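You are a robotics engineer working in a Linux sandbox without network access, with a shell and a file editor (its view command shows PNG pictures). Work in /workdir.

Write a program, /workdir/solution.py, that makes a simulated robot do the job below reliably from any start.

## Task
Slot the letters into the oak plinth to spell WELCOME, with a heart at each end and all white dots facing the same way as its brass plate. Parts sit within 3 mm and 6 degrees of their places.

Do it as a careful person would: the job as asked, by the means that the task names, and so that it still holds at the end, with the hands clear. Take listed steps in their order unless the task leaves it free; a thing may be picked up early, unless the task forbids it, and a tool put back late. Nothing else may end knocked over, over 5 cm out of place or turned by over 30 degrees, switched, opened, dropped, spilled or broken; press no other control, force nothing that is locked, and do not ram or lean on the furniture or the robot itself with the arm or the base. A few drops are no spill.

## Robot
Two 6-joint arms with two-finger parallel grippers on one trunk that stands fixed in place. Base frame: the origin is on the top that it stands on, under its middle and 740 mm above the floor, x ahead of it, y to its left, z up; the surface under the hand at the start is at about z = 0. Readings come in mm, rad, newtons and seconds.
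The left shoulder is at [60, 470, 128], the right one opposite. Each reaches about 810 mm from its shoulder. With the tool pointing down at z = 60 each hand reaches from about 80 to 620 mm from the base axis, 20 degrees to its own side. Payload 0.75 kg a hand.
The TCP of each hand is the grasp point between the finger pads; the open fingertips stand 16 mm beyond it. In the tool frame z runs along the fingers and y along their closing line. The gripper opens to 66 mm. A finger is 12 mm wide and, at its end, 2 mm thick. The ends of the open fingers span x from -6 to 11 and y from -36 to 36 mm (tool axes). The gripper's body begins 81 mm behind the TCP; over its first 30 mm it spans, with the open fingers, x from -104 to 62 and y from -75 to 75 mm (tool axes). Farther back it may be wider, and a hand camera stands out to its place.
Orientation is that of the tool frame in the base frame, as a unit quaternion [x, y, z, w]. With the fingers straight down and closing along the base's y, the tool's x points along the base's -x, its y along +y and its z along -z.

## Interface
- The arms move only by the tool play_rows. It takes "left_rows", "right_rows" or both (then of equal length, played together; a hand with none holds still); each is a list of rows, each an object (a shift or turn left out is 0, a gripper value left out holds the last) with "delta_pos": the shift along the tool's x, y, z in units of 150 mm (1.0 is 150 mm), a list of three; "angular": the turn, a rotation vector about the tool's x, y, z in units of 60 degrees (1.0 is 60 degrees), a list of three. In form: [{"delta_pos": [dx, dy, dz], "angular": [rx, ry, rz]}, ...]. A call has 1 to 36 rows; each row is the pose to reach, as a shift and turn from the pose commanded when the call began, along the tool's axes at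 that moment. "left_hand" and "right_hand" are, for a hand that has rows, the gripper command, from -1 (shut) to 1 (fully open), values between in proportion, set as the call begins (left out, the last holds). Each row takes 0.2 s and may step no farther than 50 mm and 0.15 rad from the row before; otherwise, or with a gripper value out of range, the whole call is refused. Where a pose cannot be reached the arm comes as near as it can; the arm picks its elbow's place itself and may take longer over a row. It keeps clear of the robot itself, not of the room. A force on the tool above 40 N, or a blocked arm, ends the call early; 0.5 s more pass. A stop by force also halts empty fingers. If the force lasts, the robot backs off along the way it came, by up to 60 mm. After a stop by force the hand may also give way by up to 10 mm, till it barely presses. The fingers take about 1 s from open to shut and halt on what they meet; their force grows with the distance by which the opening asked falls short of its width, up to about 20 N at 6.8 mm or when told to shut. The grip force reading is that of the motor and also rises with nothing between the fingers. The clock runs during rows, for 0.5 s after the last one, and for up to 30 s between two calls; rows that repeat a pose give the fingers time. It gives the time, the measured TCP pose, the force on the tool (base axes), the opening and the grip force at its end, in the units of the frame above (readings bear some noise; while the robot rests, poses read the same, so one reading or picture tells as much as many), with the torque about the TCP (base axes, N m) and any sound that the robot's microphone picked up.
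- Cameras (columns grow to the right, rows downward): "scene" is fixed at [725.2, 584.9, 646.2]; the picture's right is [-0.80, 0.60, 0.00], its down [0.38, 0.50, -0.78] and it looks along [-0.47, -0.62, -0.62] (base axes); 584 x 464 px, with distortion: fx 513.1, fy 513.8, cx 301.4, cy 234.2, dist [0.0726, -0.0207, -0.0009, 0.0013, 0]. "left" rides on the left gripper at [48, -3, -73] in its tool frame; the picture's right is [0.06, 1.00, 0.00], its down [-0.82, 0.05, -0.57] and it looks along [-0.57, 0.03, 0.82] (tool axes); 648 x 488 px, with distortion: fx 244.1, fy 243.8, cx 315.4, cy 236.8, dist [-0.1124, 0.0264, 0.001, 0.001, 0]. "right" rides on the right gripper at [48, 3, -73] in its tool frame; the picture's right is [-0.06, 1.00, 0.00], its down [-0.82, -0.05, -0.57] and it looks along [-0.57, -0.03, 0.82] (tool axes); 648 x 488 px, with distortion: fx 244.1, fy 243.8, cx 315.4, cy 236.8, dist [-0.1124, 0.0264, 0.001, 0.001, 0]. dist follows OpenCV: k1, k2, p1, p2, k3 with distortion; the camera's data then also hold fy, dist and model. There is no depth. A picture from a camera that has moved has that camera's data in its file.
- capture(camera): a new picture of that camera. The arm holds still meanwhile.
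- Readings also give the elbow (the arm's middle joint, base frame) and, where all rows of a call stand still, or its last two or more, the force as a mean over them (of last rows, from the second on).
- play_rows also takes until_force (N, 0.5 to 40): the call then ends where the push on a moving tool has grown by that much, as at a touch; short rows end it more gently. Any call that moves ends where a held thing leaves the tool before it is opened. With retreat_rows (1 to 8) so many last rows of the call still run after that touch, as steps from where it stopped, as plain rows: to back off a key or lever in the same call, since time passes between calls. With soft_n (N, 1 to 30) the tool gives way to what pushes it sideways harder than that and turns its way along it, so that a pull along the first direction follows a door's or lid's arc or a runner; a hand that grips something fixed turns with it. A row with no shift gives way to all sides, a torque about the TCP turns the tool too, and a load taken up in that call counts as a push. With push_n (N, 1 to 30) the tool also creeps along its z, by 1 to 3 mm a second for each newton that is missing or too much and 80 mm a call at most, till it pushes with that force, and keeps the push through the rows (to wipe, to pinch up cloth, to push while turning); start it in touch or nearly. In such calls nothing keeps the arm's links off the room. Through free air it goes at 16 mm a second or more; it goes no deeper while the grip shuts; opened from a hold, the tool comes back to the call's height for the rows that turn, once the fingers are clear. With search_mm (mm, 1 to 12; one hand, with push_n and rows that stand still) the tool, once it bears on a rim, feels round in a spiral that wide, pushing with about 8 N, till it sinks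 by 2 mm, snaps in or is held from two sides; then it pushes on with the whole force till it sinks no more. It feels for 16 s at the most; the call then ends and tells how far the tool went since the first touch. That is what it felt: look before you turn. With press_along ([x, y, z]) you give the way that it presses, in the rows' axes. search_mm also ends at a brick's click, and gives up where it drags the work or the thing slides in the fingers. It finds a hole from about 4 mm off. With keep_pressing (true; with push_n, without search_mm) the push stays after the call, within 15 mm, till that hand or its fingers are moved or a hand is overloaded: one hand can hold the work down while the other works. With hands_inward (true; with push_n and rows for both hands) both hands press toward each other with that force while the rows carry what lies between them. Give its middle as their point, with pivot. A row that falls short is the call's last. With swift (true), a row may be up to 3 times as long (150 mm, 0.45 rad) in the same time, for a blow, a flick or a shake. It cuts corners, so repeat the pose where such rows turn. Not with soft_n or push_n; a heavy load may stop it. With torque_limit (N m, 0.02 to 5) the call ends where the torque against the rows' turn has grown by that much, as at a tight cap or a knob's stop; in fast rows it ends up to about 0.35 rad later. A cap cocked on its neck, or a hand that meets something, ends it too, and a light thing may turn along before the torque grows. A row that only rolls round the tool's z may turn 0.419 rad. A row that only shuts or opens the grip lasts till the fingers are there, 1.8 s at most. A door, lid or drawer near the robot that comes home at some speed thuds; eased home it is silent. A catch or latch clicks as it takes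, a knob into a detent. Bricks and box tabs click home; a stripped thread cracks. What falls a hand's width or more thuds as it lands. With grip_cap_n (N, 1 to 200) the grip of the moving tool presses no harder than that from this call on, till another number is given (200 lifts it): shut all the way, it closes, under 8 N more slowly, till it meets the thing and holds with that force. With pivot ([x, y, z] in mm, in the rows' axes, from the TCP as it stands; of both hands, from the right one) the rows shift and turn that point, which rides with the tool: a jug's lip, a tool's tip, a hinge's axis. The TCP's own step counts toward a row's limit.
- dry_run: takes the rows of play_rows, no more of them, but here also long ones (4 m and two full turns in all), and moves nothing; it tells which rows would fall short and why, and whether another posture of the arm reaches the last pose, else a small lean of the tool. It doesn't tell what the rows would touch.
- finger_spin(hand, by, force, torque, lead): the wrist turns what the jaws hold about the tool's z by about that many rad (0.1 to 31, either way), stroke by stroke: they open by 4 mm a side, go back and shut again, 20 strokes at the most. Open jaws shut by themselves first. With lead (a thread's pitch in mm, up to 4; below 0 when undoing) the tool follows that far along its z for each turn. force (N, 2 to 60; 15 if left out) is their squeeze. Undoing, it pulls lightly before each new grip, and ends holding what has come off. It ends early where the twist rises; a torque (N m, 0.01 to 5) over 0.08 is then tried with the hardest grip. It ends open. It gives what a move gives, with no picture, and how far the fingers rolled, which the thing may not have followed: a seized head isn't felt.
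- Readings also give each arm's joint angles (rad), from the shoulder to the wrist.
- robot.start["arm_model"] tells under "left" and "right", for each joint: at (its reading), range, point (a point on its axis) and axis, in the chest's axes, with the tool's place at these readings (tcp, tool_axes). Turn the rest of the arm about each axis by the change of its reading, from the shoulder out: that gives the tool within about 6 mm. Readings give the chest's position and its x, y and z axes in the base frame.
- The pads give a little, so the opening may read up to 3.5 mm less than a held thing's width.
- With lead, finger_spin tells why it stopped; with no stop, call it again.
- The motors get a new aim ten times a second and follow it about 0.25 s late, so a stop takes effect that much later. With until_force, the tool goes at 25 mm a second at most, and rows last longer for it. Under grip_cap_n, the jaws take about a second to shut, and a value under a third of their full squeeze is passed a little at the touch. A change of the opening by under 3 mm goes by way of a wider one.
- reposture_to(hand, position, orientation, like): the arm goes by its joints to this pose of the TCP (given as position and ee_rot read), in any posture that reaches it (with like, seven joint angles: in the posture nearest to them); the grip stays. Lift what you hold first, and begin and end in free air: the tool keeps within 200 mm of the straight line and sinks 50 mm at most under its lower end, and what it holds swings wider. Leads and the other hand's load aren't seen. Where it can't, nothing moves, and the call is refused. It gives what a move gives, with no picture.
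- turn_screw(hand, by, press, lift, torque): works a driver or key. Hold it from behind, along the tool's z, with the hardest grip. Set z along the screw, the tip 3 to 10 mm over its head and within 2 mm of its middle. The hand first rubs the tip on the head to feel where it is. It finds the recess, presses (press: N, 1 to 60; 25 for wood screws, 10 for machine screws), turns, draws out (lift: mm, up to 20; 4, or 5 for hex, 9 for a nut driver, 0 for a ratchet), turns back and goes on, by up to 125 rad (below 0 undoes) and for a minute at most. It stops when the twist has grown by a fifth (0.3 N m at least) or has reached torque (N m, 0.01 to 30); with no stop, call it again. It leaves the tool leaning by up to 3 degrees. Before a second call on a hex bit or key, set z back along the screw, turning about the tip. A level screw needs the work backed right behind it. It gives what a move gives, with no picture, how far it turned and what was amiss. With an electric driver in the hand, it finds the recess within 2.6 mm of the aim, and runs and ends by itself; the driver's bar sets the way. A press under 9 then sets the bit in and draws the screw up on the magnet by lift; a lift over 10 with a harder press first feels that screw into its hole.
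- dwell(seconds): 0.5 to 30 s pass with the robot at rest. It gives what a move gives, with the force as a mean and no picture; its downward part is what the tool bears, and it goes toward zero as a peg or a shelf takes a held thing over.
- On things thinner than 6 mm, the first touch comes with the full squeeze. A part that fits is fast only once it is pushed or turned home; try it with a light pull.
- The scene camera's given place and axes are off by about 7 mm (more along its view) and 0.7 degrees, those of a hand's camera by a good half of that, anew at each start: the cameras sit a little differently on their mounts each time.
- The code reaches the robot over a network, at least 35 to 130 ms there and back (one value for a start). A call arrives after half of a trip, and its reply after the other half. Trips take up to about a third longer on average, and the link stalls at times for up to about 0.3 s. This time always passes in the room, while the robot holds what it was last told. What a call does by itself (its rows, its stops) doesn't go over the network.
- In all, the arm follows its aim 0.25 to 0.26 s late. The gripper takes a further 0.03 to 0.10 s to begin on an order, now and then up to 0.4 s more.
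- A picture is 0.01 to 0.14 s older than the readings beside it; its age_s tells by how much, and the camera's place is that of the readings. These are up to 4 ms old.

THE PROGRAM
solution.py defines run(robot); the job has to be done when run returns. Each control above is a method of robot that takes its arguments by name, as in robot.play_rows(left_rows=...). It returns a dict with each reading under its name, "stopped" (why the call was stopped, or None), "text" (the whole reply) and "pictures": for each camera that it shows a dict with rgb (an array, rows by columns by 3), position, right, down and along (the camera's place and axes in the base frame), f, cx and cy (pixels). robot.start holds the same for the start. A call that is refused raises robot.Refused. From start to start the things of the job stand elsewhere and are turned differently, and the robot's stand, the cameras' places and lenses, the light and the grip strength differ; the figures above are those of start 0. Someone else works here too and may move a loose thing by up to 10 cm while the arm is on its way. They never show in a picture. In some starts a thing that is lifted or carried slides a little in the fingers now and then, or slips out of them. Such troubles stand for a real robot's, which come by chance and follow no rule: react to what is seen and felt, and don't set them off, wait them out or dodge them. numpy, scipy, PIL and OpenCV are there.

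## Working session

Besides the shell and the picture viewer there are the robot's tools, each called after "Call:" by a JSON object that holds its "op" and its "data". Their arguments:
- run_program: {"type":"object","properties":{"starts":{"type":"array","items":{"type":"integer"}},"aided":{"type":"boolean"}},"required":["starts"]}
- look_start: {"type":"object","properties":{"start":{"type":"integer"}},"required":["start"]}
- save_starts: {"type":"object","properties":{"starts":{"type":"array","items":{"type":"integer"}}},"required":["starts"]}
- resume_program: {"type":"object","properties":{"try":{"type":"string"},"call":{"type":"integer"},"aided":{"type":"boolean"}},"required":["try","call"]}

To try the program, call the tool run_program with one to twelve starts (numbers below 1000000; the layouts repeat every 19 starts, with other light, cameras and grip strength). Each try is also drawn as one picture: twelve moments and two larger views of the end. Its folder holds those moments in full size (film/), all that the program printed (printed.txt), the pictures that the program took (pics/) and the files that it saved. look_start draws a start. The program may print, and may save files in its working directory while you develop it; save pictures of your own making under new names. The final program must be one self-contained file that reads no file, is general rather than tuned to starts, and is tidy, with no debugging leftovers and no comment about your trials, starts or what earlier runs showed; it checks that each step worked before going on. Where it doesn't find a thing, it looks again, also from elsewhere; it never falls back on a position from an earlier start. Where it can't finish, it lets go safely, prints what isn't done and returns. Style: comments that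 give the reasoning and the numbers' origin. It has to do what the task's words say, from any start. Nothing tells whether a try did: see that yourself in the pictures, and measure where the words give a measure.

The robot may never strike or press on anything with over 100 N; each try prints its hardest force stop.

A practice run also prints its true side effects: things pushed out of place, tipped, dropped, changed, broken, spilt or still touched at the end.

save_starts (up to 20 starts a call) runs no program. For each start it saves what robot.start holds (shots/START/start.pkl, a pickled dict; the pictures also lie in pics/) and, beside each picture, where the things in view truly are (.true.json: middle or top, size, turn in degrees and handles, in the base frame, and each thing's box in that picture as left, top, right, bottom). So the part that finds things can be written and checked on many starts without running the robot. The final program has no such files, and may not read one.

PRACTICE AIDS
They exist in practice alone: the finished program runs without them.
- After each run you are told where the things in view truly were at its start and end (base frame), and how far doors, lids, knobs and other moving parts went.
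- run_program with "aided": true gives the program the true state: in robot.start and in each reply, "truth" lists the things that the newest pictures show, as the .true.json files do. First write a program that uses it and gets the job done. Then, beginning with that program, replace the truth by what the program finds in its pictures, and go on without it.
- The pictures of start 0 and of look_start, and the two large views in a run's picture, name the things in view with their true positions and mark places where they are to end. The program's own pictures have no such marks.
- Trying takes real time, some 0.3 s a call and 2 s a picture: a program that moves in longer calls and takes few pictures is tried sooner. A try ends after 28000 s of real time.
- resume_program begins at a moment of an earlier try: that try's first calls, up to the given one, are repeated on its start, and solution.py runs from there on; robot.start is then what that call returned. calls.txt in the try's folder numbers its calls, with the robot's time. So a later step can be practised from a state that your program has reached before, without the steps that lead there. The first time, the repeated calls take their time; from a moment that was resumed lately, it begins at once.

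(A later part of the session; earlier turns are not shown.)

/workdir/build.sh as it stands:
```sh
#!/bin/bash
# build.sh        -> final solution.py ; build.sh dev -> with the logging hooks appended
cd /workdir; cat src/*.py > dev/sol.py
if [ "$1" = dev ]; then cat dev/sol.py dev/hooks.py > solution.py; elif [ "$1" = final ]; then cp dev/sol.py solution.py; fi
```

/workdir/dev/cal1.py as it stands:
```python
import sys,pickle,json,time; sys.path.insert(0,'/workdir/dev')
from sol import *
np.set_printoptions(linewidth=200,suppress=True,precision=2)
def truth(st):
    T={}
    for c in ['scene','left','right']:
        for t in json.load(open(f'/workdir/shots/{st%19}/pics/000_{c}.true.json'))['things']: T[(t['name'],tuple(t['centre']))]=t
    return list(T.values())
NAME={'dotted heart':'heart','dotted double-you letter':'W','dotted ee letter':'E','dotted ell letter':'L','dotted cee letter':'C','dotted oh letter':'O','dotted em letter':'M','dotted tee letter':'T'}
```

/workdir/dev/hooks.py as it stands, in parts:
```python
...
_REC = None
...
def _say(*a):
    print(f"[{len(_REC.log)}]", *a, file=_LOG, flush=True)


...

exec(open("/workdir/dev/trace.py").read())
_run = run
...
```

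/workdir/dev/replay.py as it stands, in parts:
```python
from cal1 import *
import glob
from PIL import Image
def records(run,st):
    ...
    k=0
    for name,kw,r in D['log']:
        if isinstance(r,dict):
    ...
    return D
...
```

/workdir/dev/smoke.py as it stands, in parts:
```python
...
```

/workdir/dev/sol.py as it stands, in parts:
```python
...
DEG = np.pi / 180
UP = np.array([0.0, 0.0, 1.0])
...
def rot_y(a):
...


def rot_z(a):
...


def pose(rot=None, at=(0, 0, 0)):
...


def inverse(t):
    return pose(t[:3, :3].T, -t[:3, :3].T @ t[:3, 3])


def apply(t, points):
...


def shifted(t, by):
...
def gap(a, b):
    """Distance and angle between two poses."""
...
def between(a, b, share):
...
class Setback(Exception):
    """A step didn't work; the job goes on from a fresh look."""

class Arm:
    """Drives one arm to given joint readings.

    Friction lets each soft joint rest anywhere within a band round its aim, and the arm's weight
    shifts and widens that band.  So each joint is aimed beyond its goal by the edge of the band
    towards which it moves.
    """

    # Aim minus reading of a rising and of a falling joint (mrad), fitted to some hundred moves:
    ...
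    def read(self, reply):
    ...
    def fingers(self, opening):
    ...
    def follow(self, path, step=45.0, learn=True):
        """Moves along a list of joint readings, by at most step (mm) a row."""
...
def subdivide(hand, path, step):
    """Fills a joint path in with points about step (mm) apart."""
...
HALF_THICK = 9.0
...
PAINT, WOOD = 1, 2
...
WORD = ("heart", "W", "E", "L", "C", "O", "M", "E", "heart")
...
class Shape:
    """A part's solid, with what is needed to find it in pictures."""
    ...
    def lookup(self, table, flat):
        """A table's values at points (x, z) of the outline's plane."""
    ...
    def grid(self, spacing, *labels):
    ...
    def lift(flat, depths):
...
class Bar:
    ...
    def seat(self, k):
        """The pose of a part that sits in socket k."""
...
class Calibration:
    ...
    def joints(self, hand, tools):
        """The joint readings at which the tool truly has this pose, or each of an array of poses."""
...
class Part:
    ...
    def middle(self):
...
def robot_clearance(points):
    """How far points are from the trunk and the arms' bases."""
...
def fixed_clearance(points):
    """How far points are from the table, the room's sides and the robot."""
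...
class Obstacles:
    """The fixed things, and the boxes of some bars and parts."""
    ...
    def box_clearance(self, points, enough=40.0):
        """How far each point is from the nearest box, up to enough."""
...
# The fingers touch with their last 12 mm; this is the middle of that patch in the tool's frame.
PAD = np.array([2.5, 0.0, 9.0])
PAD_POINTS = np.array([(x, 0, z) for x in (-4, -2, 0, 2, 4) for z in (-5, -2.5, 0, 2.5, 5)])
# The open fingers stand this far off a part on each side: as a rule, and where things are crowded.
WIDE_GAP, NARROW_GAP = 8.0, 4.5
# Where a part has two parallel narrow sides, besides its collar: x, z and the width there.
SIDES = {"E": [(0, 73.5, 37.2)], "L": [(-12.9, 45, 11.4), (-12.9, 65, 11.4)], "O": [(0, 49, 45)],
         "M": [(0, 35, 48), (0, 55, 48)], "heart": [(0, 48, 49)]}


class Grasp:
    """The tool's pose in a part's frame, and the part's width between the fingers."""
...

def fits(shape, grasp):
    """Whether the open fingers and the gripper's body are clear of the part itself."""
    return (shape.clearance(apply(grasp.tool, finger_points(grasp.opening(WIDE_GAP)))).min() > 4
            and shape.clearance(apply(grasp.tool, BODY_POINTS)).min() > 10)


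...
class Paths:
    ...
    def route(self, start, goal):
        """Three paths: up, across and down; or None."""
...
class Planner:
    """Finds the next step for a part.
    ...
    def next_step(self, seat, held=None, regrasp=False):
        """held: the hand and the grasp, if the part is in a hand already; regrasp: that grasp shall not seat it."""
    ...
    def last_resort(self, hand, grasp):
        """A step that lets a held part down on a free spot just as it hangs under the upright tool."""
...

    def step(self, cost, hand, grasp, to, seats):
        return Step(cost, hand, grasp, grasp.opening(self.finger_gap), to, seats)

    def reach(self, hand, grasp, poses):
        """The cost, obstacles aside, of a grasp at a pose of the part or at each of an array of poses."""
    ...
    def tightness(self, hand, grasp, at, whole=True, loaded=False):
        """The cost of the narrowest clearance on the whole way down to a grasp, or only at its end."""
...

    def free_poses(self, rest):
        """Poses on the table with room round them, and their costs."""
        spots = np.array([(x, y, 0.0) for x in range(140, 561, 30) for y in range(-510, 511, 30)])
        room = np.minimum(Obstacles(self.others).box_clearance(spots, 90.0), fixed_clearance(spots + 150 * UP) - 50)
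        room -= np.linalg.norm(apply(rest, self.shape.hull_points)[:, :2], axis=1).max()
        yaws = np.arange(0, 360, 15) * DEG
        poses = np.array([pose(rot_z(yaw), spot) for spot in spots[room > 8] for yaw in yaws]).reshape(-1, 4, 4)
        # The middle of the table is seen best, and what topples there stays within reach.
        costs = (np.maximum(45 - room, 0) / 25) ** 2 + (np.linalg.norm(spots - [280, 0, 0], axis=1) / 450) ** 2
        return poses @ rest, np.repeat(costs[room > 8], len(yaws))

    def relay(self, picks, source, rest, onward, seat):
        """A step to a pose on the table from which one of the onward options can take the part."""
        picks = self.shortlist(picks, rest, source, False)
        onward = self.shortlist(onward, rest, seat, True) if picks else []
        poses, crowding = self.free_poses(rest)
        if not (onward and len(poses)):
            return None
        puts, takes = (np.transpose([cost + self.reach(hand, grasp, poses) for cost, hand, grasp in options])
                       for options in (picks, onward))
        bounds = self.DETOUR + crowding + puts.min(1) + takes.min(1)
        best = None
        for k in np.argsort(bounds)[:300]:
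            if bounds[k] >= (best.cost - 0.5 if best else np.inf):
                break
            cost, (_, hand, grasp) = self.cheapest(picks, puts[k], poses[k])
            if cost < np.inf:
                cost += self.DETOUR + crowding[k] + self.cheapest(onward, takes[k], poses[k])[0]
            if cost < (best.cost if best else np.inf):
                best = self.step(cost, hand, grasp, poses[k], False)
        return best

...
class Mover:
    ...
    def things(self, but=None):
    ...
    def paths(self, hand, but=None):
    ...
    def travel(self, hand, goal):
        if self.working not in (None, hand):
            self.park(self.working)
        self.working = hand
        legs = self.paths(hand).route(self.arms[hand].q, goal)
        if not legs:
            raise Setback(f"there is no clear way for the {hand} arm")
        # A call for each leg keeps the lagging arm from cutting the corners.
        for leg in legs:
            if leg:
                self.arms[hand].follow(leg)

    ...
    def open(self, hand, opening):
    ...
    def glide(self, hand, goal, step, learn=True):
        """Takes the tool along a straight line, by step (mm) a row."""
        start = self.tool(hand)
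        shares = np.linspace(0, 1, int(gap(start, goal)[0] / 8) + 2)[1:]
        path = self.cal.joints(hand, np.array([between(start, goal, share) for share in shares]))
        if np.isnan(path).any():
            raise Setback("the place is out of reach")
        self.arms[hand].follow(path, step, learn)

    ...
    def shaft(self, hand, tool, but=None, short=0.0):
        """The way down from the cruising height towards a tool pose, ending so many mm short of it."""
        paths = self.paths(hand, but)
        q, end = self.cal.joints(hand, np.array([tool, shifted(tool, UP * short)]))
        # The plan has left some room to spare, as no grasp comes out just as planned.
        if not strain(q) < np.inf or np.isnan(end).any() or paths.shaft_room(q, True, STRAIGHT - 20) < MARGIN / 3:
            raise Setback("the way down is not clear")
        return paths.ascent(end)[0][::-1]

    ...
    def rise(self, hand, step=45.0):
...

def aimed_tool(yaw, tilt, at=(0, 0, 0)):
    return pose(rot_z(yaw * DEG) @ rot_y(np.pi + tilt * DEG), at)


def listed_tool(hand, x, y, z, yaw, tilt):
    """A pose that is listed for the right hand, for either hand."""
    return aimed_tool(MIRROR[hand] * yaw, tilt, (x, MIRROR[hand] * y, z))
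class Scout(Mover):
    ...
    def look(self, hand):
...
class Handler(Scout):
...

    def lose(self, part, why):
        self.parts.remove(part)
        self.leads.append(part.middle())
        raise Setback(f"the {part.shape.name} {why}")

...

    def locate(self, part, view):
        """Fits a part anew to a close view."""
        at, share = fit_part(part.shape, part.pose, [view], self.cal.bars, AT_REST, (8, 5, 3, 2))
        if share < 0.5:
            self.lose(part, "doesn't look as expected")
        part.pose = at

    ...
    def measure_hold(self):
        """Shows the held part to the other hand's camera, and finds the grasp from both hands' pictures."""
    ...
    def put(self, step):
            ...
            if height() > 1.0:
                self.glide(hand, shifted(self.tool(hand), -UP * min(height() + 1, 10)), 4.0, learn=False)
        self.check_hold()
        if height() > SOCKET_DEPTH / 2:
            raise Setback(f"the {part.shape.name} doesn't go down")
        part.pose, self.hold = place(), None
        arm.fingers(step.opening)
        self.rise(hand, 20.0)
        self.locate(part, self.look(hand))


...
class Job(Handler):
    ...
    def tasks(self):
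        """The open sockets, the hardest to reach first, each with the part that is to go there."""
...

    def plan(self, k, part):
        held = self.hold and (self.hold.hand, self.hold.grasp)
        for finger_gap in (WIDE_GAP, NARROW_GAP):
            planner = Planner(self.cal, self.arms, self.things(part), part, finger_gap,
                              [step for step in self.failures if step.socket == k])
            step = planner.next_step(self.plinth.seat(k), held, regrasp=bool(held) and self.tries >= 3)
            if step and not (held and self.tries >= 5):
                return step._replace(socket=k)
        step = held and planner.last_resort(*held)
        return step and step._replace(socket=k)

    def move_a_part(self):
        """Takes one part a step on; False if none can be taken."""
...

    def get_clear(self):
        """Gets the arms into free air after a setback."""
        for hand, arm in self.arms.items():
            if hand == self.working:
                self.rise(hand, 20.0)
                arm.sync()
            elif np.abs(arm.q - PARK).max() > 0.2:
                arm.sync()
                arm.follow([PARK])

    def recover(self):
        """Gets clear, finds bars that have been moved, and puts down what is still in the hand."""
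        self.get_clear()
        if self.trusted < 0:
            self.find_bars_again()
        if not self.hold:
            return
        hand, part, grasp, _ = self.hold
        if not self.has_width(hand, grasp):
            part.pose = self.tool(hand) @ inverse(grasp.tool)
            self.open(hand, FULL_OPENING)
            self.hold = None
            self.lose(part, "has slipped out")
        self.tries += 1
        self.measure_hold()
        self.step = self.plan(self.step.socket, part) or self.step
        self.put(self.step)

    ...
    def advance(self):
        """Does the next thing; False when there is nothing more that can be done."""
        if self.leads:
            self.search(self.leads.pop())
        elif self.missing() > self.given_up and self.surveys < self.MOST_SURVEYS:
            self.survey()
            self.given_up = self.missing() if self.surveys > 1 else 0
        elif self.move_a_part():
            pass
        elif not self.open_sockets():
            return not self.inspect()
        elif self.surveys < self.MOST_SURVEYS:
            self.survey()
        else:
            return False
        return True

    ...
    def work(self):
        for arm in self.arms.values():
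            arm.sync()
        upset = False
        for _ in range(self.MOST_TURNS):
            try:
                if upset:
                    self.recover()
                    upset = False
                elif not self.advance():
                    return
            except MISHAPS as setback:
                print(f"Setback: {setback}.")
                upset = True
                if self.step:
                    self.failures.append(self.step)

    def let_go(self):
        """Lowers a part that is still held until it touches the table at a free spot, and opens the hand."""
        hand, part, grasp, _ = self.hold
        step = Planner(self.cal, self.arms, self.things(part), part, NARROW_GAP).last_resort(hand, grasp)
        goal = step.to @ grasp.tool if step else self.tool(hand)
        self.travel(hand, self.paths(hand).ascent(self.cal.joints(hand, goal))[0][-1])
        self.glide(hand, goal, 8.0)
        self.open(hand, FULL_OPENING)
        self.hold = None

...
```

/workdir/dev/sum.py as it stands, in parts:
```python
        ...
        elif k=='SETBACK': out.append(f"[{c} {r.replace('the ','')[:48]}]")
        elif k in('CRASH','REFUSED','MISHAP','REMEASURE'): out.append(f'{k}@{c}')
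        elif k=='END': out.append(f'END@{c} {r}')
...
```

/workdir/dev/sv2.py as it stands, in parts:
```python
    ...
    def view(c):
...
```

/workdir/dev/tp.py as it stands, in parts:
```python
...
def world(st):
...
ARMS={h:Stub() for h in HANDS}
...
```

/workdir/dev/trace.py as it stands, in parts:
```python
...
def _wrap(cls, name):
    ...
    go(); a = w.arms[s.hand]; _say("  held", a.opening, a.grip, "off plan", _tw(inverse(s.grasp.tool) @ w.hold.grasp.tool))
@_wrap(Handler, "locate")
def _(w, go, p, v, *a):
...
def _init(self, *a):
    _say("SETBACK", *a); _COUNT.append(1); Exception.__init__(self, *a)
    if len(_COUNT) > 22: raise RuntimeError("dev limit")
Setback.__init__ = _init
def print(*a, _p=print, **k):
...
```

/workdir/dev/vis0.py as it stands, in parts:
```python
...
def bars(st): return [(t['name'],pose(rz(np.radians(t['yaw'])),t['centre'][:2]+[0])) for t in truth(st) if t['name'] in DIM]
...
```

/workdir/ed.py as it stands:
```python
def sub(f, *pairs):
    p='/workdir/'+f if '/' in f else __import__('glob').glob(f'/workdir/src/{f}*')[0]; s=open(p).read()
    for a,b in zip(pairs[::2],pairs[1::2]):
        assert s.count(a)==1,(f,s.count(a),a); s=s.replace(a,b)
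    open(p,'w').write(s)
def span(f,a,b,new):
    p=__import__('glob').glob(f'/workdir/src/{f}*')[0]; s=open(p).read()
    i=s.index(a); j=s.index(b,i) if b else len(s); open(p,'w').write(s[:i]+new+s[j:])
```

```bash
cd /workdir; python - <<'EOF'
from ed import *
sub('72','''# Where a part has two parallel narrow sides, besides its collar: x, z and the width there.
SIDES = {"E": [(0, 73.5, 37.2)], "L": [(-12.9, 45, 11.4), (-12.9, 65, 11.4)], "O": [(0, 49, 45)],
         "M": [(0, 35, 48), (0, 55, 48)], "heart": [(0, 48, 49)]}
''','''# Where a part has two narrow sides that are parallel or nearly so, besides its collar: x, z and the width there.
SIDES = {"W": [(0, 50, 43.6), (0, 72, 50.8)], "E": [(-2.5, 49.3, 32.2), (0, 73.5, 37.2)],
         "L": [(-12.9, 45, 11.4), (-12.9, 65, 11.4)], "C": [(-17, 49, 11.3)], "O": [(0, 49, 45)],
         "M": [(0, 35, 48), (0, 55, 48), (0, 72, 48)], "heart": [(0, 48, 49)]}
''','''PAD = np.array([2.5, 0.0, 9.0])
''','''PAD = np.array([2.5, 0.0, 9.0])
FINGERTIP = np.array([3.0, 0.0, 16.0])
''','''def fits(shape, grasp):''','''def touches(part):
    """The shut fingertips set on the upper face of a lying part, as grasps of no width."""
    shape, slope = part.shape, part.pose[2, 1]
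    spots = shape.grid(6.0, PAINT)
    spots = spots[shape.lookup(shape.paint_depth, spots) > 3.5]
    for spot in Shape.lift(spots, [np.sign(slope) * HALF_THICK])[::2] if abs(slope) > 0.6 else ():
        for yaw, tilt in itertools.product(range(0, 360, 30), (0, -25, 25)):
            tool = aimed_tool(yaw, tilt, apply(part.pose, spot)) @ pose(at=-FINGERTIP)
            yield Grasp(inverse(part.pose) @ tool, 0.0, np.linalg.norm(spot - shape.weight_at) / 20)


def fits(shape, grasp):''')
sub('86','''def aimed_tool(yaw, tilt, at=(0, 0, 0)):
    return pose(rot_z(yaw * DEG) @ rot_y(np.pi + tilt * DEG), at)


''','')
sub('10','''def inverse(t):''','''def aimed_tool(yaw, tilt, at=(0, 0, 0)):
    """A tool that points down, turned and tilted by so many degrees."""
    return pose(rot_z(yaw * DEG) @ rot_y(np.pi + tilt * DEG), at)


def inverse(t):''')
sub('80','''    def step(self, cost, hand, grasp, to, seats):''','''    def drag(self):
        """A step that draws a lying part, which offers no grasp where it is, to where it has more room."""
        source, obstacles = self.part.pose, Obstacles(self.others)
        points = apply(source, self.shape.edge_at[::3])
        ends = []
        for way in (rot_z(yaw)[0] for yaw in np.arange(0, 360, 22.5) * DEG):
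            least = None
            for length in range(0, 101, 10):
                moved = points + length * way
                rooms = obstacles.box_clearance(moved).min(), fixed_clearance(moved + 150 * UP).min()
                least = np.minimum(rooms, 3) - 1 if least is None else least
                if np.any(rooms < least):
                    break
                end = shifted(source, length * way)
                tried = sum(gap(step.to, end)[0] < 25 for step in self.failures)
                if length >= 30:
                    ends.append((self.crowding(moved).max() + length / 100 + 2 * tried, end))
        options = sorted(self.options(source, touches(self.part)), key=lambda option: option[0])
        for _, end in sorted(ends, key=lambda end: end[0])[:12]:
            for cost, hand, grasp in options[:60]:
                if all(self.reach(hand, grasp, at) < np.inf and self.tightness(hand, grasp, at) < np.inf
                       for at in (end, between(source, end, 0.5), source)):
                    return self.step(cost, hand, grasp, end, False)
        return None

    def step(self, cost, hand, grasp, to, seats):''')
span('80','    def free_poses(self, rest):','    def relay(self','''    def elbow_room(self, spots):
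        """How far spots on the table are from other things; a hand needs 50 mm more beside the robot."""
        return np.minimum(Obstacles(self.others).box_clearance(spots, 90.0), fixed_clearance(spots + 150 * UP) - 50)

    def crowding(self, spots, radius=0.0):
        """The cost of leaving a part at spots.  The middle of the table is seen best and is within easy reach."""
        room = self.elbow_room(spots) - radius
        return (np.maximum(45 - room, 0) / 25) ** 2 + (np.linalg.norm(spots - [280, 0, 0], axis=1) / 450) ** 2

    def free_poses(self, rest):
        """Poses on the table with room round them, and their costs."""
        spots = np.array([(x, y, 0.0) for x in range(140, 561, 30) for y in range(-510, 511, 30)])
        radius = np.linalg.norm(apply(rest, self.shape.hull_points)[:, :2], axis=1).max()
        spots = spots[self.elbow_room(spots) > radius + 8]
        yaws = np.arange(0, 360, 15) * DEG
        poses = np.array([pose(rot_z(yaw), spot) for spot in spots for yaw in yaws]).reshape(-1, 4, 4)
        return poses @ rest, np.repeat(self.crowding(spots, radius), len(yaws))

''')
sub('25','''class Arm:''','''class NoWay(Setback):
    """A move wasn't begun, as its way isn't clear."""


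class Arm:''')
sub('84','raise Setback(f"there is no clear','raise NoWay(f"there is no clear','raise Setback("the place is out','raise NoWay("the place is out','raise Setback("the way down','raise NoWay("the way down')
sub('88','''    def lose(self, part, why):
        self.parts.remove(part)
        self.leads.append(part.middle())
''','''    def forget(self, part):
        self.parts.remove(part)
        self.leads.append(part.middle())

    def lose(self, part, why):
        self.forget(part)
''','''    def locate(self, part, view):
        """Fits a part anew to a close view."""''','''    def locate(self, part, view, least=0.5):
        """Fits a part anew to a close view, which must show at least that share of its rim."""''','if share < 0.5:','if share < least:',
'''        self.locate(part, self.look(hand))
''','''        # On the table a part may rock onto another side, which lowers its share only a little.
        self.locate(part, self.look(hand), 0.5 if step.seats else 0.85)

    def drag(self, part, step):
        """Presses the shut fingertips on a lying part and draws it along.  It then has to be found anew."""
        hand, arm = step.hand, self.arms[step.hand]
        start, end = (at @ step.grasp.tool for at in (part.pose, step.to))
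        self.open(hand, 0.0)
        path = self.shaft(hand, start, part)
        self.travel(hand, path[0])
        arm.follow(path, 20.0)
        # 6 mm too deep makes about 6 N.
        track = np.array([shifted(between(start, end, share), -6 * UP) for share in np.linspace(0, 1, 12)])
        part.pose = step.to
        self.forget(part)
        arm.follow(self.cal.joints(hand, track), 5.0, learn=False)
        self.rise(hand, 20.0)
''')
sub('90','''    def plan(self, k, part):
''','''    def planner(self, k, part, finger_gap):
        failures = [step for step in self.failures if step.socket == k]
        return Planner(self.cal, self.arms, self.things(part), part, finger_gap, failures)

    def plan(self, k, part):
''','''            planner = Planner(self.cal, self.arms, self.things(part), part, finger_gap,
                              [step for step in self.failures if step.socket == k])
''','''            planner = self.planner(k, part, finger_gap)
''','''    def get_clear(self):''','''    def drag_a_part(self):
        """Draws a part that no hand can take out into the open; False if there is no such part or no way."""
        for k, part in self.tasks():
            step = self.planner(k, part, NARROW_GAP).drag()
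            if step:
                # Should the part stay where it is, the next try goes another way.
                self.failures.append(step._replace(socket=k))
                self.drag(part, step)
                return True
        return False

    def get_clear(self):''','''    def recover(self):
''','''    def recover(self, setback):
''','''        self.measure_hold()
''','''        if not isinstance(setback, NoWay):
            self.measure_hold()
''','elif self.move_a_part():','elif self.move_a_part() or self.drag_a_part():','''        upset = False
        for''','''        upset = None
        for''','''                    self.recover()
                    upset = False
''','''                    self.recover(upset)
                    upset = None
''','upset = True','upset = setback','''        step = Planner(self.cal, self.arms, self.things(part), part, NARROW_GAP).last_resort(hand, grasp)''','''        step = self.planner(None, part, NARROW_GAP).last_resort(hand, grasp)''')
sub('dev/trace.py','''@_wrap(Handler, "locate")''','''@_wrap(Handler, "drag")
def _(w, go, p, s):
    _say(f"DRAG {p.shape.name} {s.hand} from {p.middle()} by {s.to[:3,3]-p.pose[:3,3]} lean {np.arccos(-(p.pose@s.grasp.tool)[2,2])/DEG:.0f}"); go()
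    _say("  drag F", _REC.log[-2][2][s.hand + "_wrist_force"])
_DROP = float(open("/workdir/dev/DROP").read()) if _os.path.exists("/workdir/dev/DROP") else 0
_RNG, _DROPS = None, []
@_wrap(Mover, "travel")
def _(w, go, hand, goal):
    global _RNG
    _RNG = _RNG or np.random.default_rng(int(_os.getcwd().split("start")[-1]) if "start" in _os.getcwd() else 0)
    if w.hold and not w.tries and len(_DROPS) < 6 and _RNG.random() < _DROP:
        legs = w.paths(hand).route(w.arms[hand].q, goal)
        if legs:
            path = subdivide(hand, [w.arms[hand].q] + legs[0] + legs[1], 15.0); _DROPS.append(1)
            w.arms[hand].follow(path[1:max(3, int(len(path) * _RNG.uniform(.2, 1.05)))]); w.arms[hand].fingers(60.0)
            raise Setback("INJECTED")
    go()
@_wrap(Handler, "locate")''','len(_COUNT) > 22','len(_COUNT) > 40')
sub('dev/sum.py',"'REMEASURE')","'REMEASURE','DRAG')",':1500]',':2500]')
EOF
./build.sh dev; cd dev; cat > dr.py <<'EOF'
# dr.py ST... : random flat drops; how often is there a step, a drag, or nothing?
from tp import *
import collections
C=collections.Counter()
for st in map(int,sys.argv[1:]):
    rng=np.random.default_rng(st); cal,bars,parts=world(st); out=[]
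    for trial in range(8):
        p=parts[rng.integers(len(parts))]
        if p.shape.name=='T': continue
        O=cal.bars+[o for o in parts if o is not p]; ob=Obstacles(O); old=p.pose
        while True:
            at=pose(rot_z(rng.uniform(0,6.3)),(rng.uniform(60,520),rng.uniform(-400,400),0))@p.shape.rests[rng.integers(1,3)]
            pts=apply(at,p.shape.edge_at); r=min(ob.box_clearance(pts).min(),robot_clearance(pts).min())
            if 0<r<8: break
        p.pose=at; t0=time.time(); seat=bars[0].seat(WORD.index(p.shape.name))
        step=Planner(cal,ARMS,O,p,WIDE_GAP).next_step(seat) or Planner(cal,ARMS,O,p,NARROW_GAP).next_step(seat); k='step'
        if not step:
            t0=time.time(); step=Planner(cal,ARMS,O,p,NARROW_GAP).drag(); k='drag' if step else 'none'
            if step:
                by=(step.to-at)[:2,3]; p.pose=step.to
                k+='+' if Planner(cal,ARMS,O,p,WIDE_GAP).next_step(seat) or Planner(cal,ARMS,O,p,NARROW_GAP).next_step(seat) else '-'
        C[k]+=1
        if k!='step': out.append(f'{p.shape.name}@{apply(at,p.shape.middle)[:2].round()} {k} {by.round() if step else ""} {time.time()-t0:.0f}s')
        p.pose=old
    print(st,out,flush=True)
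print(C)
EOF
export OMP_NUM_THREADS=1; (timeout 560 python dr.py 1 8 9 3 > /tmp/a.txt & timeout 560 python dr.py 11 12 13 4 > /tmp/b.txt; wait); cat /tmp/a.txt /tmp/b.txt
```

```text
1 ['C@[181. -63.] drag+ [-37. -15.] 11s']
8 ['E@[  90. -102.] drag+ [-19. -46.] 2s', 'C@[178. -40.] drag+ [-21.  21.] 12s', 'W@[ 178. -265.] drag- [-19.  46.] 2s', 'heart@[179. 142.] drag+ [-49.  49.] 2s']
9 ['heart@[ 503. -294.] drag+ [-40.   0.] 11s']
3 ['heart@[484.  50.] drag- [30.  0.] 1s']
Counter({'step': 20, 'drag+': 5, 'drag-': 2})
11 ['E@[374. -92.] drag+ [28. 11.] 11s']
12 ['O@[ 209. -264.] drag+ [-35. -35.] 12s', 'E@[246. 211.] drag+ [ 0. 30.] 11s', 'W@[ 195. -280.] drag+ [-37. -15.] 2s']
13 ['heart@[258. 345.] drag+ [21. 21.] 9s', 'O@[ 143. -224.] drag+ [-40.   0.] 1s', 'E@[291. 166.] drag+ [-37.  15.] 2s', 'E@[ 413. -328.] drag+ [-11.  28.] 13s', 'O@[284. -71.] drag+ [-11.  28.] 1s', 'C@[ 110. -327.] drag+ [19. 46.] 1s', 'O@[ 280. -320.] drag+ [-31. -74.] 10s']
4 ['W@[ 226. -263.] drag- [-21. -21.] 2s']
Counter({'step': 16, 'drag+': 11, 'drag-': 1})
```

```bash
cd /workdir; echo 0.4 > dev/DROP; ./build.sh dev; cd dev; timeout 500 python smoke.py 018 54 60; tail -2 /tmp/smoke/log.txt
```

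```text
end of replay
[57]     glide miss [-0.3  0.1 -1.2] ang 0.3 z 81.0 F [-0.3 -0.3 -5.2]
[57]   held 17.2 25.8 off plan [-0.4  0.   0.6  0.  -0.3  0. ]
```

Call:
{"op": "run_program", "data": {"starts": [38,39,41,42,50,51], "aided": true}}

```text
start 38: the program ran to its end; ended at 1564 s after 1202 calls; force stops 0; side effects: none; picture: runs/021_start38/film.png
truly, at the start (base frame, mm): oak plinth middle [509.0, -91.0, 15.0], turned 80.0 degrees; dotted heart middle [209.0, -197.0, 31.0], turned 31.0 degrees; dotted double-you letter middle [225.0, 197.0, 40.0], turned -56.0 degrees; dotted ee letter middle [231.0, -345.0, 40.0], turned 146.0 degrees; dotted ell letter middle [306.0, 171.0, 40.0], turned -160.0 degrees; dotted cee letter middle [299.0, -167.0, 40.0], turned 160.0 degrees; dotted oh letter middle [239.0, -53.0, 40.0], turned -132.0 degrees; dotted em letter middle [516.0, -433.0, 40.0], turned 71.0 degrees; dotted ee letter middle [460.0, 291.0, 40.0], turned 36.0 degrees; dotted heart middle [264.0, 91.0, 31.0], turned -152.0 degrees; letter holder middle [385.0, 135.0, 10.0], turned 90.0 degrees; dotted tee letter middle [385.0, -215.0, 46.0], turned 90.0 degrees; letter holder middle [385.0, -295.0, 10.0], turned 90.0 degrees
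truly, at the end (base frame, mm): oak plinth middle [509.0, -91.0, 15.0], turned 80.0 degrees; dotted heart middle [469.0, -315.0, 47.0], turned 80.0 degrees; dotted double-you letter middle [479.0, -259.0, 56.0], turned 79.0 degrees; dotted ee letter middle [489.0, -203.0, 56.0], turned 81.0 degrees; dotted ell letter middle [500.0, -147.0, 56.0], turned 80.0 degrees; dotted cee letter middle [509.0, -91.0, 56.0], turned 80.0 degrees; dotted oh letter middle [520.0, -35.0, 56.0], turned 80.0 degrees; dotted em letter middle [529.0, 21.0, 56.0], turned 80.0 degrees; dotted ee letter middle [539.0, 77.0, 56.0], turned 80.0 degrees; dotted heart middle [550.0, 133.0, 47.0], turned 80.0 degrees; letter holder middle [385.0, -295.0, 10.0], turned 90.0 degrees; dotted tee letter middle [385.0, -215.0, 46.0], turned 90.0 degrees
Done: all nine parts are seated.

start 39: the program ran to its end; ended at 1532 s after 779 calls; force stops 0; side effects: sg t l tipped; sg t l was pushed out of place; sg t l was dropped, not set down; picture: runs/021_start39/film.png
truly, at the start (base frame, mm): oak plinth middle [414.0, -113.0, 15.0], turned 92.0 degrees; dotted heart middle [333.0, -378.0, 31.0], turned 87.0 degrees; dotted double-you letter middle [378.0, 213.0, 40.0], turned -104.0 degrees; dotted ee letter middle [382.0, -427.0, 40.0], turned 59.0 degrees; dotted ell letter middle [218.0, -33.0, 40.0], turned -79.0 degrees; dotted cee letter middle [224.0, -168.0, 40.0], turned 53.0 degrees; dotted oh letter middle [220.0, -101.0, 40.0], turned 105.0 degrees; dotted em letter middle [361.0, -519.0, 40.0], turned -30.0 degrees; dotted ee letter middle [200.0, 189.0, 40.0], turned 122.0 degrees; dotted heart middle [285.0, 5.0, 37.0], turned 90.0 degrees;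 letter holder middle [285.0, 85.0, 10.0], turned 90.0 degrees; dotted tee letter middle [285.0, -265.0, 46.0], turned 90.0 degrees; letter holder middle [285.0, -345.0, 10.0], turned 90.0 degrees
truly, at the end (base frame, mm): oak plinth middle [414.0, -113.0, 15.0], turned 92.0 degrees; dotted heart middle [424.0, -341.0, 47.0], turned 92.0 degrees; dotted double-you letter middle [421.0, -284.0, 56.0], turned 93.0 degrees; dotted ee letter middle [417.0, -170.0, 56.0], turned 92.0 degrees; dotted ell letter middle [218.0, -33.0, 40.0], turned -79.0 degrees; dotted cee letter middle [414.0, -113.0, 56.0], turned 92.0 degrees; dotted oh letter middle [412.0, -55.0, 56.0], turned 92.0 degrees; dotted em letter middle [410.0, 1.0, 56.0], turned 93.0 degrees; dotted ee letter middle [407.0, 57.0, 56.0], turned 92.0 degrees; dotted heart middle [405.0, 115.0, 47.0], turned 92.0 degrees; letter holder middle [284.0, -349.0, 10.0], turned 90.0 degrees; dotted tee letter middle [228.0, -308.0, 9.0], turned -170.0 degrees
Not done: E (socket 3) not seated.

start 41: the program ran to its end; ended at 1362 s after 1124 calls; force stops 0; side effects: none; picture: runs/021_start41/film.png
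truly, at the start (base frame, mm): oak plinth middle [437.0, -124.0, 15.0], turned 97.0 degrees; dotted heart middle [117.0, -193.0, 31.0], turned -161.0 degrees; dotted double-you letter middle [401.0, 197.0, 40.0], turned -75.0 degrees; dotted ee letter middle [374.0, -435.0, 9.0], turned 63.0 degrees; dotted ell letter middle [82.0, 58.0, 40.0], turned 75.0 degrees; dotted cee letter middle [285.0, -185.0, 46.0], turned 90.0 degrees; dotted oh letter middle [192.0, -57.0, 23.0], turned 175.0 degrees; dotted em letter middle [175.0, -328.0, 40.0], turned -157.0 degrees; dotted ee letter middle [215.0, 262.0, 9.0], turned -115.0 degrees; dotted heart middle [126.0, -96.0, 31.0], turned 43.0 degrees; dotted tee letter middle [285.0, -265.0, 46.0], turned 90.0 degrees; letter holder middle [295.0, 96.0, 10.0], turned 87.0 degrees; letter holder middle [285.0, -345.0, 10.0], turned 90.0 degrees
truly, at the end (base frame, mm): oak plinth middle [437.0, -123.0, 15.0], turned 97.0 degrees; dotted heart middle [466.0, -350.0, 47.0], turned 97.0 degrees; dotted double-you letter middle [459.0, -294.0, 56.0], turned 97.0 degrees; dotted ee letter middle [452.0, -236.0, 56.0], turned 97.0 degrees; dotted ell letter middle [444.0, -180.0, 56.0], turned 97.0 degrees; dotted cee letter middle [438.0, -123.0, 56.0], turned 97.0 degrees; dotted oh letter middle [431.0, -66.0, 56.0], turned 97.0 degrees; dotted em letter middle [423.0, -11.0, 56.0], turned 97.0 degrees; dotted ee letter middle [417.0, 46.0, 56.0], turned 97.0 degrees; dotted heart middle [410.0, 103.0, 47.0], turned 97.0 degrees; letter holder middle [285.0, -345.0, 10.0], turned 90.0 degrees; dotted tee letter middle [285.0, -265.0, 46.0], turned 90.0 degrees
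Done: all nine parts are seated.

start 42: the program ran to its end; ended at 1255 s after 1471 calls; force stops 0; side effects: none; picture: runs/021_start42/film.png
truly, at the start (base frame, mm): oak plinth middle [448.0, -32.0, 15.0], turned 88.0 degrees; dotted heart middle [201.0, -185.0, 31.0], turned 135.0 degrees; dotted double-you letter middle [203.0, 251.0, 40.0], turned 104.0 degrees; dotted ee letter middle [222.0, -354.0, 40.0], turned 36.0 degrees; dotted ell letter middle [191.0, 115.0, 40.0], turned -127.0 degrees; dotted cee letter middle [188.0, -121.0, 40.0], turned 113.0 degrees; dotted oh letter middle [192.0, 33.0, 23.0], turned -14.0 degrees; dotted em letter middle [156.0, -286.0, 40.0], turned 81.0 degrees; dotted ee letter middle [475.0, 304.0, 40.0], turned -142.0 degrees; dotted heart middle [362.0, 79.0, 31.0], turned 39.0 degrees; dotted tee letter middle [285.0, -165.0, 46.0], turned 90.0 degrees; letter holder middle [285.0, 185.0, 10.0], turned 90.0 degrees; letter holder middle [285.0, -245.0, 10.0], turned 90.0 degrees
truly, at the end (base frame, mm): oak plinth middle [448.0, -31.0, 15.0], turned 88.0 degrees; dotted heart middle [440.0, -259.0, 47.0], turned 88.0 degrees; dotted double-you letter middle [441.0, -202.0, 56.0], turned 88.0 degrees; dotted ee letter middle [444.0, -146.0, 56.0], turned 87.0 degrees; dotted ell letter middle [446.0, -88.0, 56.0], turned 87.0 degrees; dotted cee letter middle [448.0, -31.0, 56.0], turned 88.0 degrees; dotted oh letter middle [451.0, 25.0, 56.0], turned 89.0 degrees; dotted em letter middle [453.0, 82.0, 56.0], turned 88.0 degrees; dotted ee letter middle [455.0, 140.0, 56.0], turned 88.0 degrees; dotted heart middle [458.0, 196.0, 47.0], turned 88.0 degrees; letter holder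 middle [285.0, -245.0, 10.0], turned 90.0 degrees; dotted tee letter middle [285.0, -165.0, 46.0], turned 90.0 degrees; letter holder middle [284.0, 185.0, 10.0], turned 90.0 degrees
Done: all nine parts are seated.

start 50: the program ran to its end; ended at 1344 s after 1289 calls; force stops 0; side effects: none; picture: runs/021_start50/film.png
truly, at the start (base frame, mm): oak plinth middle [479.0, -99.0, 15.0], turned 82.0 degrees; dotted heart middle [175.0, -201.0, 31.0], turned 115.0 degrees; dotted double-you letter middle [507.0, 238.0, 40.0], turned -123.0 degrees; dotted ee letter middle [268.0, -308.0, 40.0], turned -23.0 degrees; dotted ell letter middle [229.0, 178.0, 40.0], turned -53.0 degrees; dotted cee letter middle [261.0, -242.0, 40.0], turned -50.0 degrees; dotted oh letter middle [222.0, -72.0, 40.0], turned 168.0 degrees; dotted em letter middle [227.0, -491.0, 40.0], turned -149.0 degrees; dotted ee letter middle [377.0, 375.0, 40.0], turned 86.0 degrees; dotted heart middle [219.0, 81.0, 31.0], turned 3.0 degrees; dotted tee letter middle [335.0, -215.0, 46.0], turned 90.0 degrees; letter holder middle [335.0, 135.0, 10.0], turned 90.0 degrees; letter holder middle [335.0, -295.0, 10.0], turned 90.0 degrees
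truly, at the end (base frame, mm): oak plinth middle [479.0, -99.0, 15.0], turned 82.0 degrees; dotted heart middle [445.0, -325.0, 47.0], turned 82.0 degrees; dotted double-you letter middle [455.0, -268.0, 56.0], turned 82.0 degrees; dotted ee letter middle [463.0, -211.0, 56.0], turned 82.0 degrees; dotted ell letter middle [471.0, -155.0, 56.0], turned 82.0 degrees; dotted cee letter middle [478.0, -99.0, 56.0], turned 81.0 degrees; dotted oh letter middle [487.0, -42.0, 56.0], turned 82.0 degrees; dotted em letter middle [495.0, 14.0, 56.0], turned 82.0 degrees; dotted ee letter middle [504.0, 71.0, 56.0], turned 82.0 degrees; dotted heart middle [511.0, 127.0, 47.0], turned 81.0 degrees; letter holder middle [335.0, -295.0, 10.0], turned 90.0 degrees; dotted tee letter middle [335.0, -215.0, 46.0], turned 90.0 degrees
Done: all nine parts are seated.

start 51: the program ran to its end; ended at 1277 s after 1541 calls; force stops 0; side effects: none; picture: runs/021_start51/film.png
truly, at the start (base frame, mm): oak plinth middle [477.0, -83.0, 15.0], turned 92.0 degrees; dotted heart middle [189.0, -229.0, 31.0], turned 133.0 degrees; dotted double-you letter middle [344.0, 195.0, 46.0], turned 91.0 degrees; dotted ee letter middle [228.0, -307.0, 40.0], turned -112.0 degrees; dotted ell letter middle [239.0, 77.0, 40.0], turned 62.0 degrees; dotted cee letter middle [241.0, -123.0, 40.0], turned 152.0 degrees; dotted oh letter middle [348.0, -45.0, 46.0], turned 91.0 degrees; dotted em letter middle [403.0, -390.0, 40.0], turned 12.0 degrees; dotted ee letter middle [227.0, 316.0, 40.0], turned 134.0 degrees; dotted heart middle [213.0, 1.0, 31.0], turned -37.0 degrees; dotted tee letter middle [335.0, -215.0, 46.0], turned 90.0 degrees; letter holder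 middle [345.0, 115.0, 10.0], turned 91.0 degrees; letter holder middle [335.0, -295.0, 10.0], turned 90.0 degrees
truly, at the end (base frame, mm): oak plinth middle [477.0, -83.0, 15.0], turned 92.0 degrees; dotted heart middle [487.0, -312.0, 47.0], turned 92.0 degrees; dotted double-you letter middle [483.0, -254.0, 56.0], turned 92.0 degrees; dotted ee letter middle [482.0, -198.0, 56.0], turned 92.0 degrees; dotted ell letter middle [479.0, -140.0, 56.0], turned 92.0 degrees; dotted cee letter middle [478.0, -83.0, 56.0], turned 92.0 degrees; dotted oh letter middle [475.0, -26.0, 56.0], turned 92.0 degrees; dotted em letter middle [473.0, 30.0, 56.0], turned 92.0 degrees; dotted ee letter middle [471.0, 88.0, 56.0], turned 92.0 degrees; dotted heart middle [469.0, 144.0, 47.0], turned 92.0 degrees; letter holder middle [335.0, -295.0, 10.0], turned 90.0 degrees; dotted tee letter middle [335.0, -215.0, 46.0], turned 90.0 degrees
Done: all nine parts are seated.
```

```bash
cd /workdir; python dev/sum.py 021
```

```text
021_start38 SURVEY@46 M->6r O->5r [76 INJECTED] [78 O has slipped out] search O->5lB(t) [517 O doesn't look as expected] search O->5lB(t) ~ O->5r [582 INJECTED] [584 O has slipped out] search mv1 O->5r(t) ~ [647 plinth or a holder is no longer where it was] BARS m again(t) O->5r [680 O has slid in fingers] m again(t) O->5r [708 INJECTED] [710 O has slipped out] search SURVEY@762 O->5r w E->7l ~ [809 way down is not clear] again(t) [820 E doesn't look as expected] search E->7l [843 INJECTED] [845 E has slipped out] search E->7r(t) [869 INJECTED] [871 E has slipped out] search E->7rB(t) [891 INJECTED] [893 E has slipped out] search E->7rB(t) [923 E doesn't look as expected] search E->7lB(t) ~ [956 E doesn't look as expected] search E->7l C->4r heart->8lB(t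) heart->8l L->3l(t) L->3r E->2r W->1l(t) ~ W->1r heart->0r ~ END@1202 real 1528 

021_start39 SURVEY@51 SURVEY@91 M->6r ~ w ~ E->7l ~ C->4r [148 INJECTED] [150 C has slipped out] search O->5r [173 O is not between fingers] search C->4r(t) C->4l(t) C->4r [235 INJECTED] [238 C has slipped out] search C->4r(t) C->4r ~ w f ~ heart->8l w f ~ L->3r w ~ E->2r [363 INJECTED] [366 E has slipped out] search O->5r(t) [382 O is not between fingers] search mv1 E->2r [402 INJECTED] [404 E has slipped out] search heart->0r W->1l(t) ~ W->1r DRAG@474 search O->5rB(t) [503 INJECTED] [505 O has slipped out] search O->5l(t) [545 INJECTED] [548 O has slipped out] search O->5r(t) O->5l(t) O->5r ~ SURVEY@691 SURVEY@736 SURVEY@777 END@779 real 1472 

021_start41 SURVEY@46 M->6r w E->7lB(t) ~ [96 E doesn't look as expected] search E->7l [119 INJECTED] [121 E has slipped out] search E->7r(t) E->7l [166 INJECTED] [169 E has slipped out] search E->7rB(t) [200 E doesn't look as expected] search E->7lB(t) [219 INJECTED] [221 E has slipped out] search E->7rB(t) E->7rB(t) E->7r [461 INJECTED] [464 E has slipped out] search E->7l(t) ~ E->7l O->5r(t) O->5r [718 INJECTED] [720 O has slipped out] search O->5l(t) [748 INJECTED] [751 O has slipped out] search O->5rB(t) O->5r w f C->4r heart->8l L->3l(t) L->3r E->2rB(t) E->2r ~ W->1l(t) W->1r heart->0r END@1124 real 1401 

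021_start42 SURVEY@46 C->4r w O->5l(t) ~ O->5l ~ w M->6r(t) M->6l [210 INJECTED] [213 M has slipped out] search M->6lB(t) mv0 [251 M doesn't look as expected] search M->6l ~ L->3r [305 INJECTED] [307 L has slipped out] search L->3lB(t) [1135 INJECTED] [1137 L has slipped out] search L->3lB(t) ~ L->3r ~ w E->7l E->2r [1254 INJECTED] [1256 E has slipped out] search E->2rB(t) [1284 INJECTED] [1287 E has slipped out] search E->2l(t) ~ E->2r ~ w f ~ heart->8lB(t) [1372 INJECTED] [1374 heart has slipped out] search heart->8l ~ W->1r w heart->0r ~ ~ END@1471 real 1307 

021_start50 SURVEY@49 M->6r O->5r E->7l heart->8l ~ C->4r [143 INJECTED] [145 C has slipped out] search C->4rB(t) [166 INJECTED] [168 C has slipped out] search C->4r(t) C->4r [210 INJECTED] [212 C has slipped out] search C->4lB(t) [235 INJECTED] [237 C has slipped out] search heart->0r [263 INJECTED] [266 heart has slipped out] search heart->0rB(t) ~ [296 heart doesn't look as expected] search heart->0r ~ E->2r ~ L->3l(t) [392 INJECTED] [394 L has slipped out] search L->3r(t) ~ L->3r(t) [560 L doesn't look as expected] search L->3r W->1l(t) W->1r ~ DRAG@638 search mv1 DRAG@656 search mv1 C->4rB(t) ~ ~ C->4rB(t) [1237 plinth or a holder is no longer where it was] BARS m again(t) C->4r END@1289 real 1403 

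021_start51 SURVEY@46 O->5r ~ M->6r [79 INJECTED] [81 M has slipped out] search E->2r [99 INJECTED] [101 E has slipped out] search E->2rB(t) [435 INJECTED] [437 E has slipped out] search C->4r heart->0r E->2rB(t) [490 plinth or a holder is no longer where it was] BARS E->2rB(t) [502 E is not between fingers] search heart->8l L->3r W->1r E->2rB(t) [600 INJECTED] [602 E has slipped out] search E->2rB(t) E->2lB(t) E->2r [999 INJECTED] [1001 E has slipped out] search E->2rB(t) E->2r E->7l w ~ DRAG@1073 search DRAG@1093 search DRAG@1112 search M->6rB(t) M->6rB(t) [1470 INJECTED] [1472 M has slipped out] search M->6lB(t) M->6l END@1541 real 1390 
```

```bash
cd /workdir; ls; ls dev; wc -l src/*.py; python dev/sum.py 021 39
```

```text
build.sh
dev
ed.py
mont.py
pics
runs
shots
solution.py
src
start0
v
DROP
__pycache__
ag.py
aims.py
band.py
bp.py
bt.py
bun0.pkl
bun12.pkl
bun6.pkl
bundle0.py
cal1.py
ck.py
col.py
col2.py
cover.py
dots.py
dr.py
fb.py
fc.py
fing.py
fit0.pkl
fit12.pkl
fit6.pkl
fp.py
fric.py
hooks.py
kerr.py
kin.py
layouts.py
lc.py
lg.sh
mv.py
notes.py
pr.py
pr2.py
pr3.py
probe.py
rect.py
replay.py
shapefit.py
smoke.py
sol.py
sum.py
sv.py
sv2.py
t1.py
t2.py
t3.py
t4.py
t5.py
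t6.py
t7.py
t8.py
th.py
tips.py
tp.py
tpall.sh
trace.py
vb.py
vis0.py
vw.py
x1.py
x2.py
    97 src/10_geometry.py
    74 src/20_kinematics.py
   142 src/25_arm.py
   209 src/30_shapes.py
   190 src/40_view.py
   365 src/50_map.py
   104 src/60_fit.py
   244 src/65_parts.py
    69 src/70_room.py
    93 src/72_grasps.py
    52 src/74_held.py
    67 src/75_paths.py
   184 src/80_plan.py
    91 src/84_mover.py
   208 src/86_scout.py
   151 src/88_handler.py
   192 src/90_job.py
  2532 total
021_start39 SURVEY@51 SURVEY@91 M->6r ~ w ~ E->7l ~ C->4r [148 INJECTED] [150 C has slipped out] search O->5r [173 O is not between fingers] search C->4r(t) C->4l(t) C->4r [235 INJECTED] [238 C has slipped out] search C->4r(t) C->4r ~ w f ~ heart->8l w f ~ L->3r w ~ E->2r [363 INJECTED] [366 E has slipped out] search O->5r(t) [382 O is not between fingers] search mv1 E->2r [402 INJECTED] [404 E has slipped out] search heart->0r W->1l(t) ~ W->1r DRAG@474 search O->5rB(t) [503 INJECTED] [505 O has slipped out] search O->5l(t) [545 INJECTED] [548 O has slipped out] search O->5r(t) O->5l(t) O->5r ~ SURVEY@691 SURVEY@736 SURVEY@777 END@779 real 1472 
```

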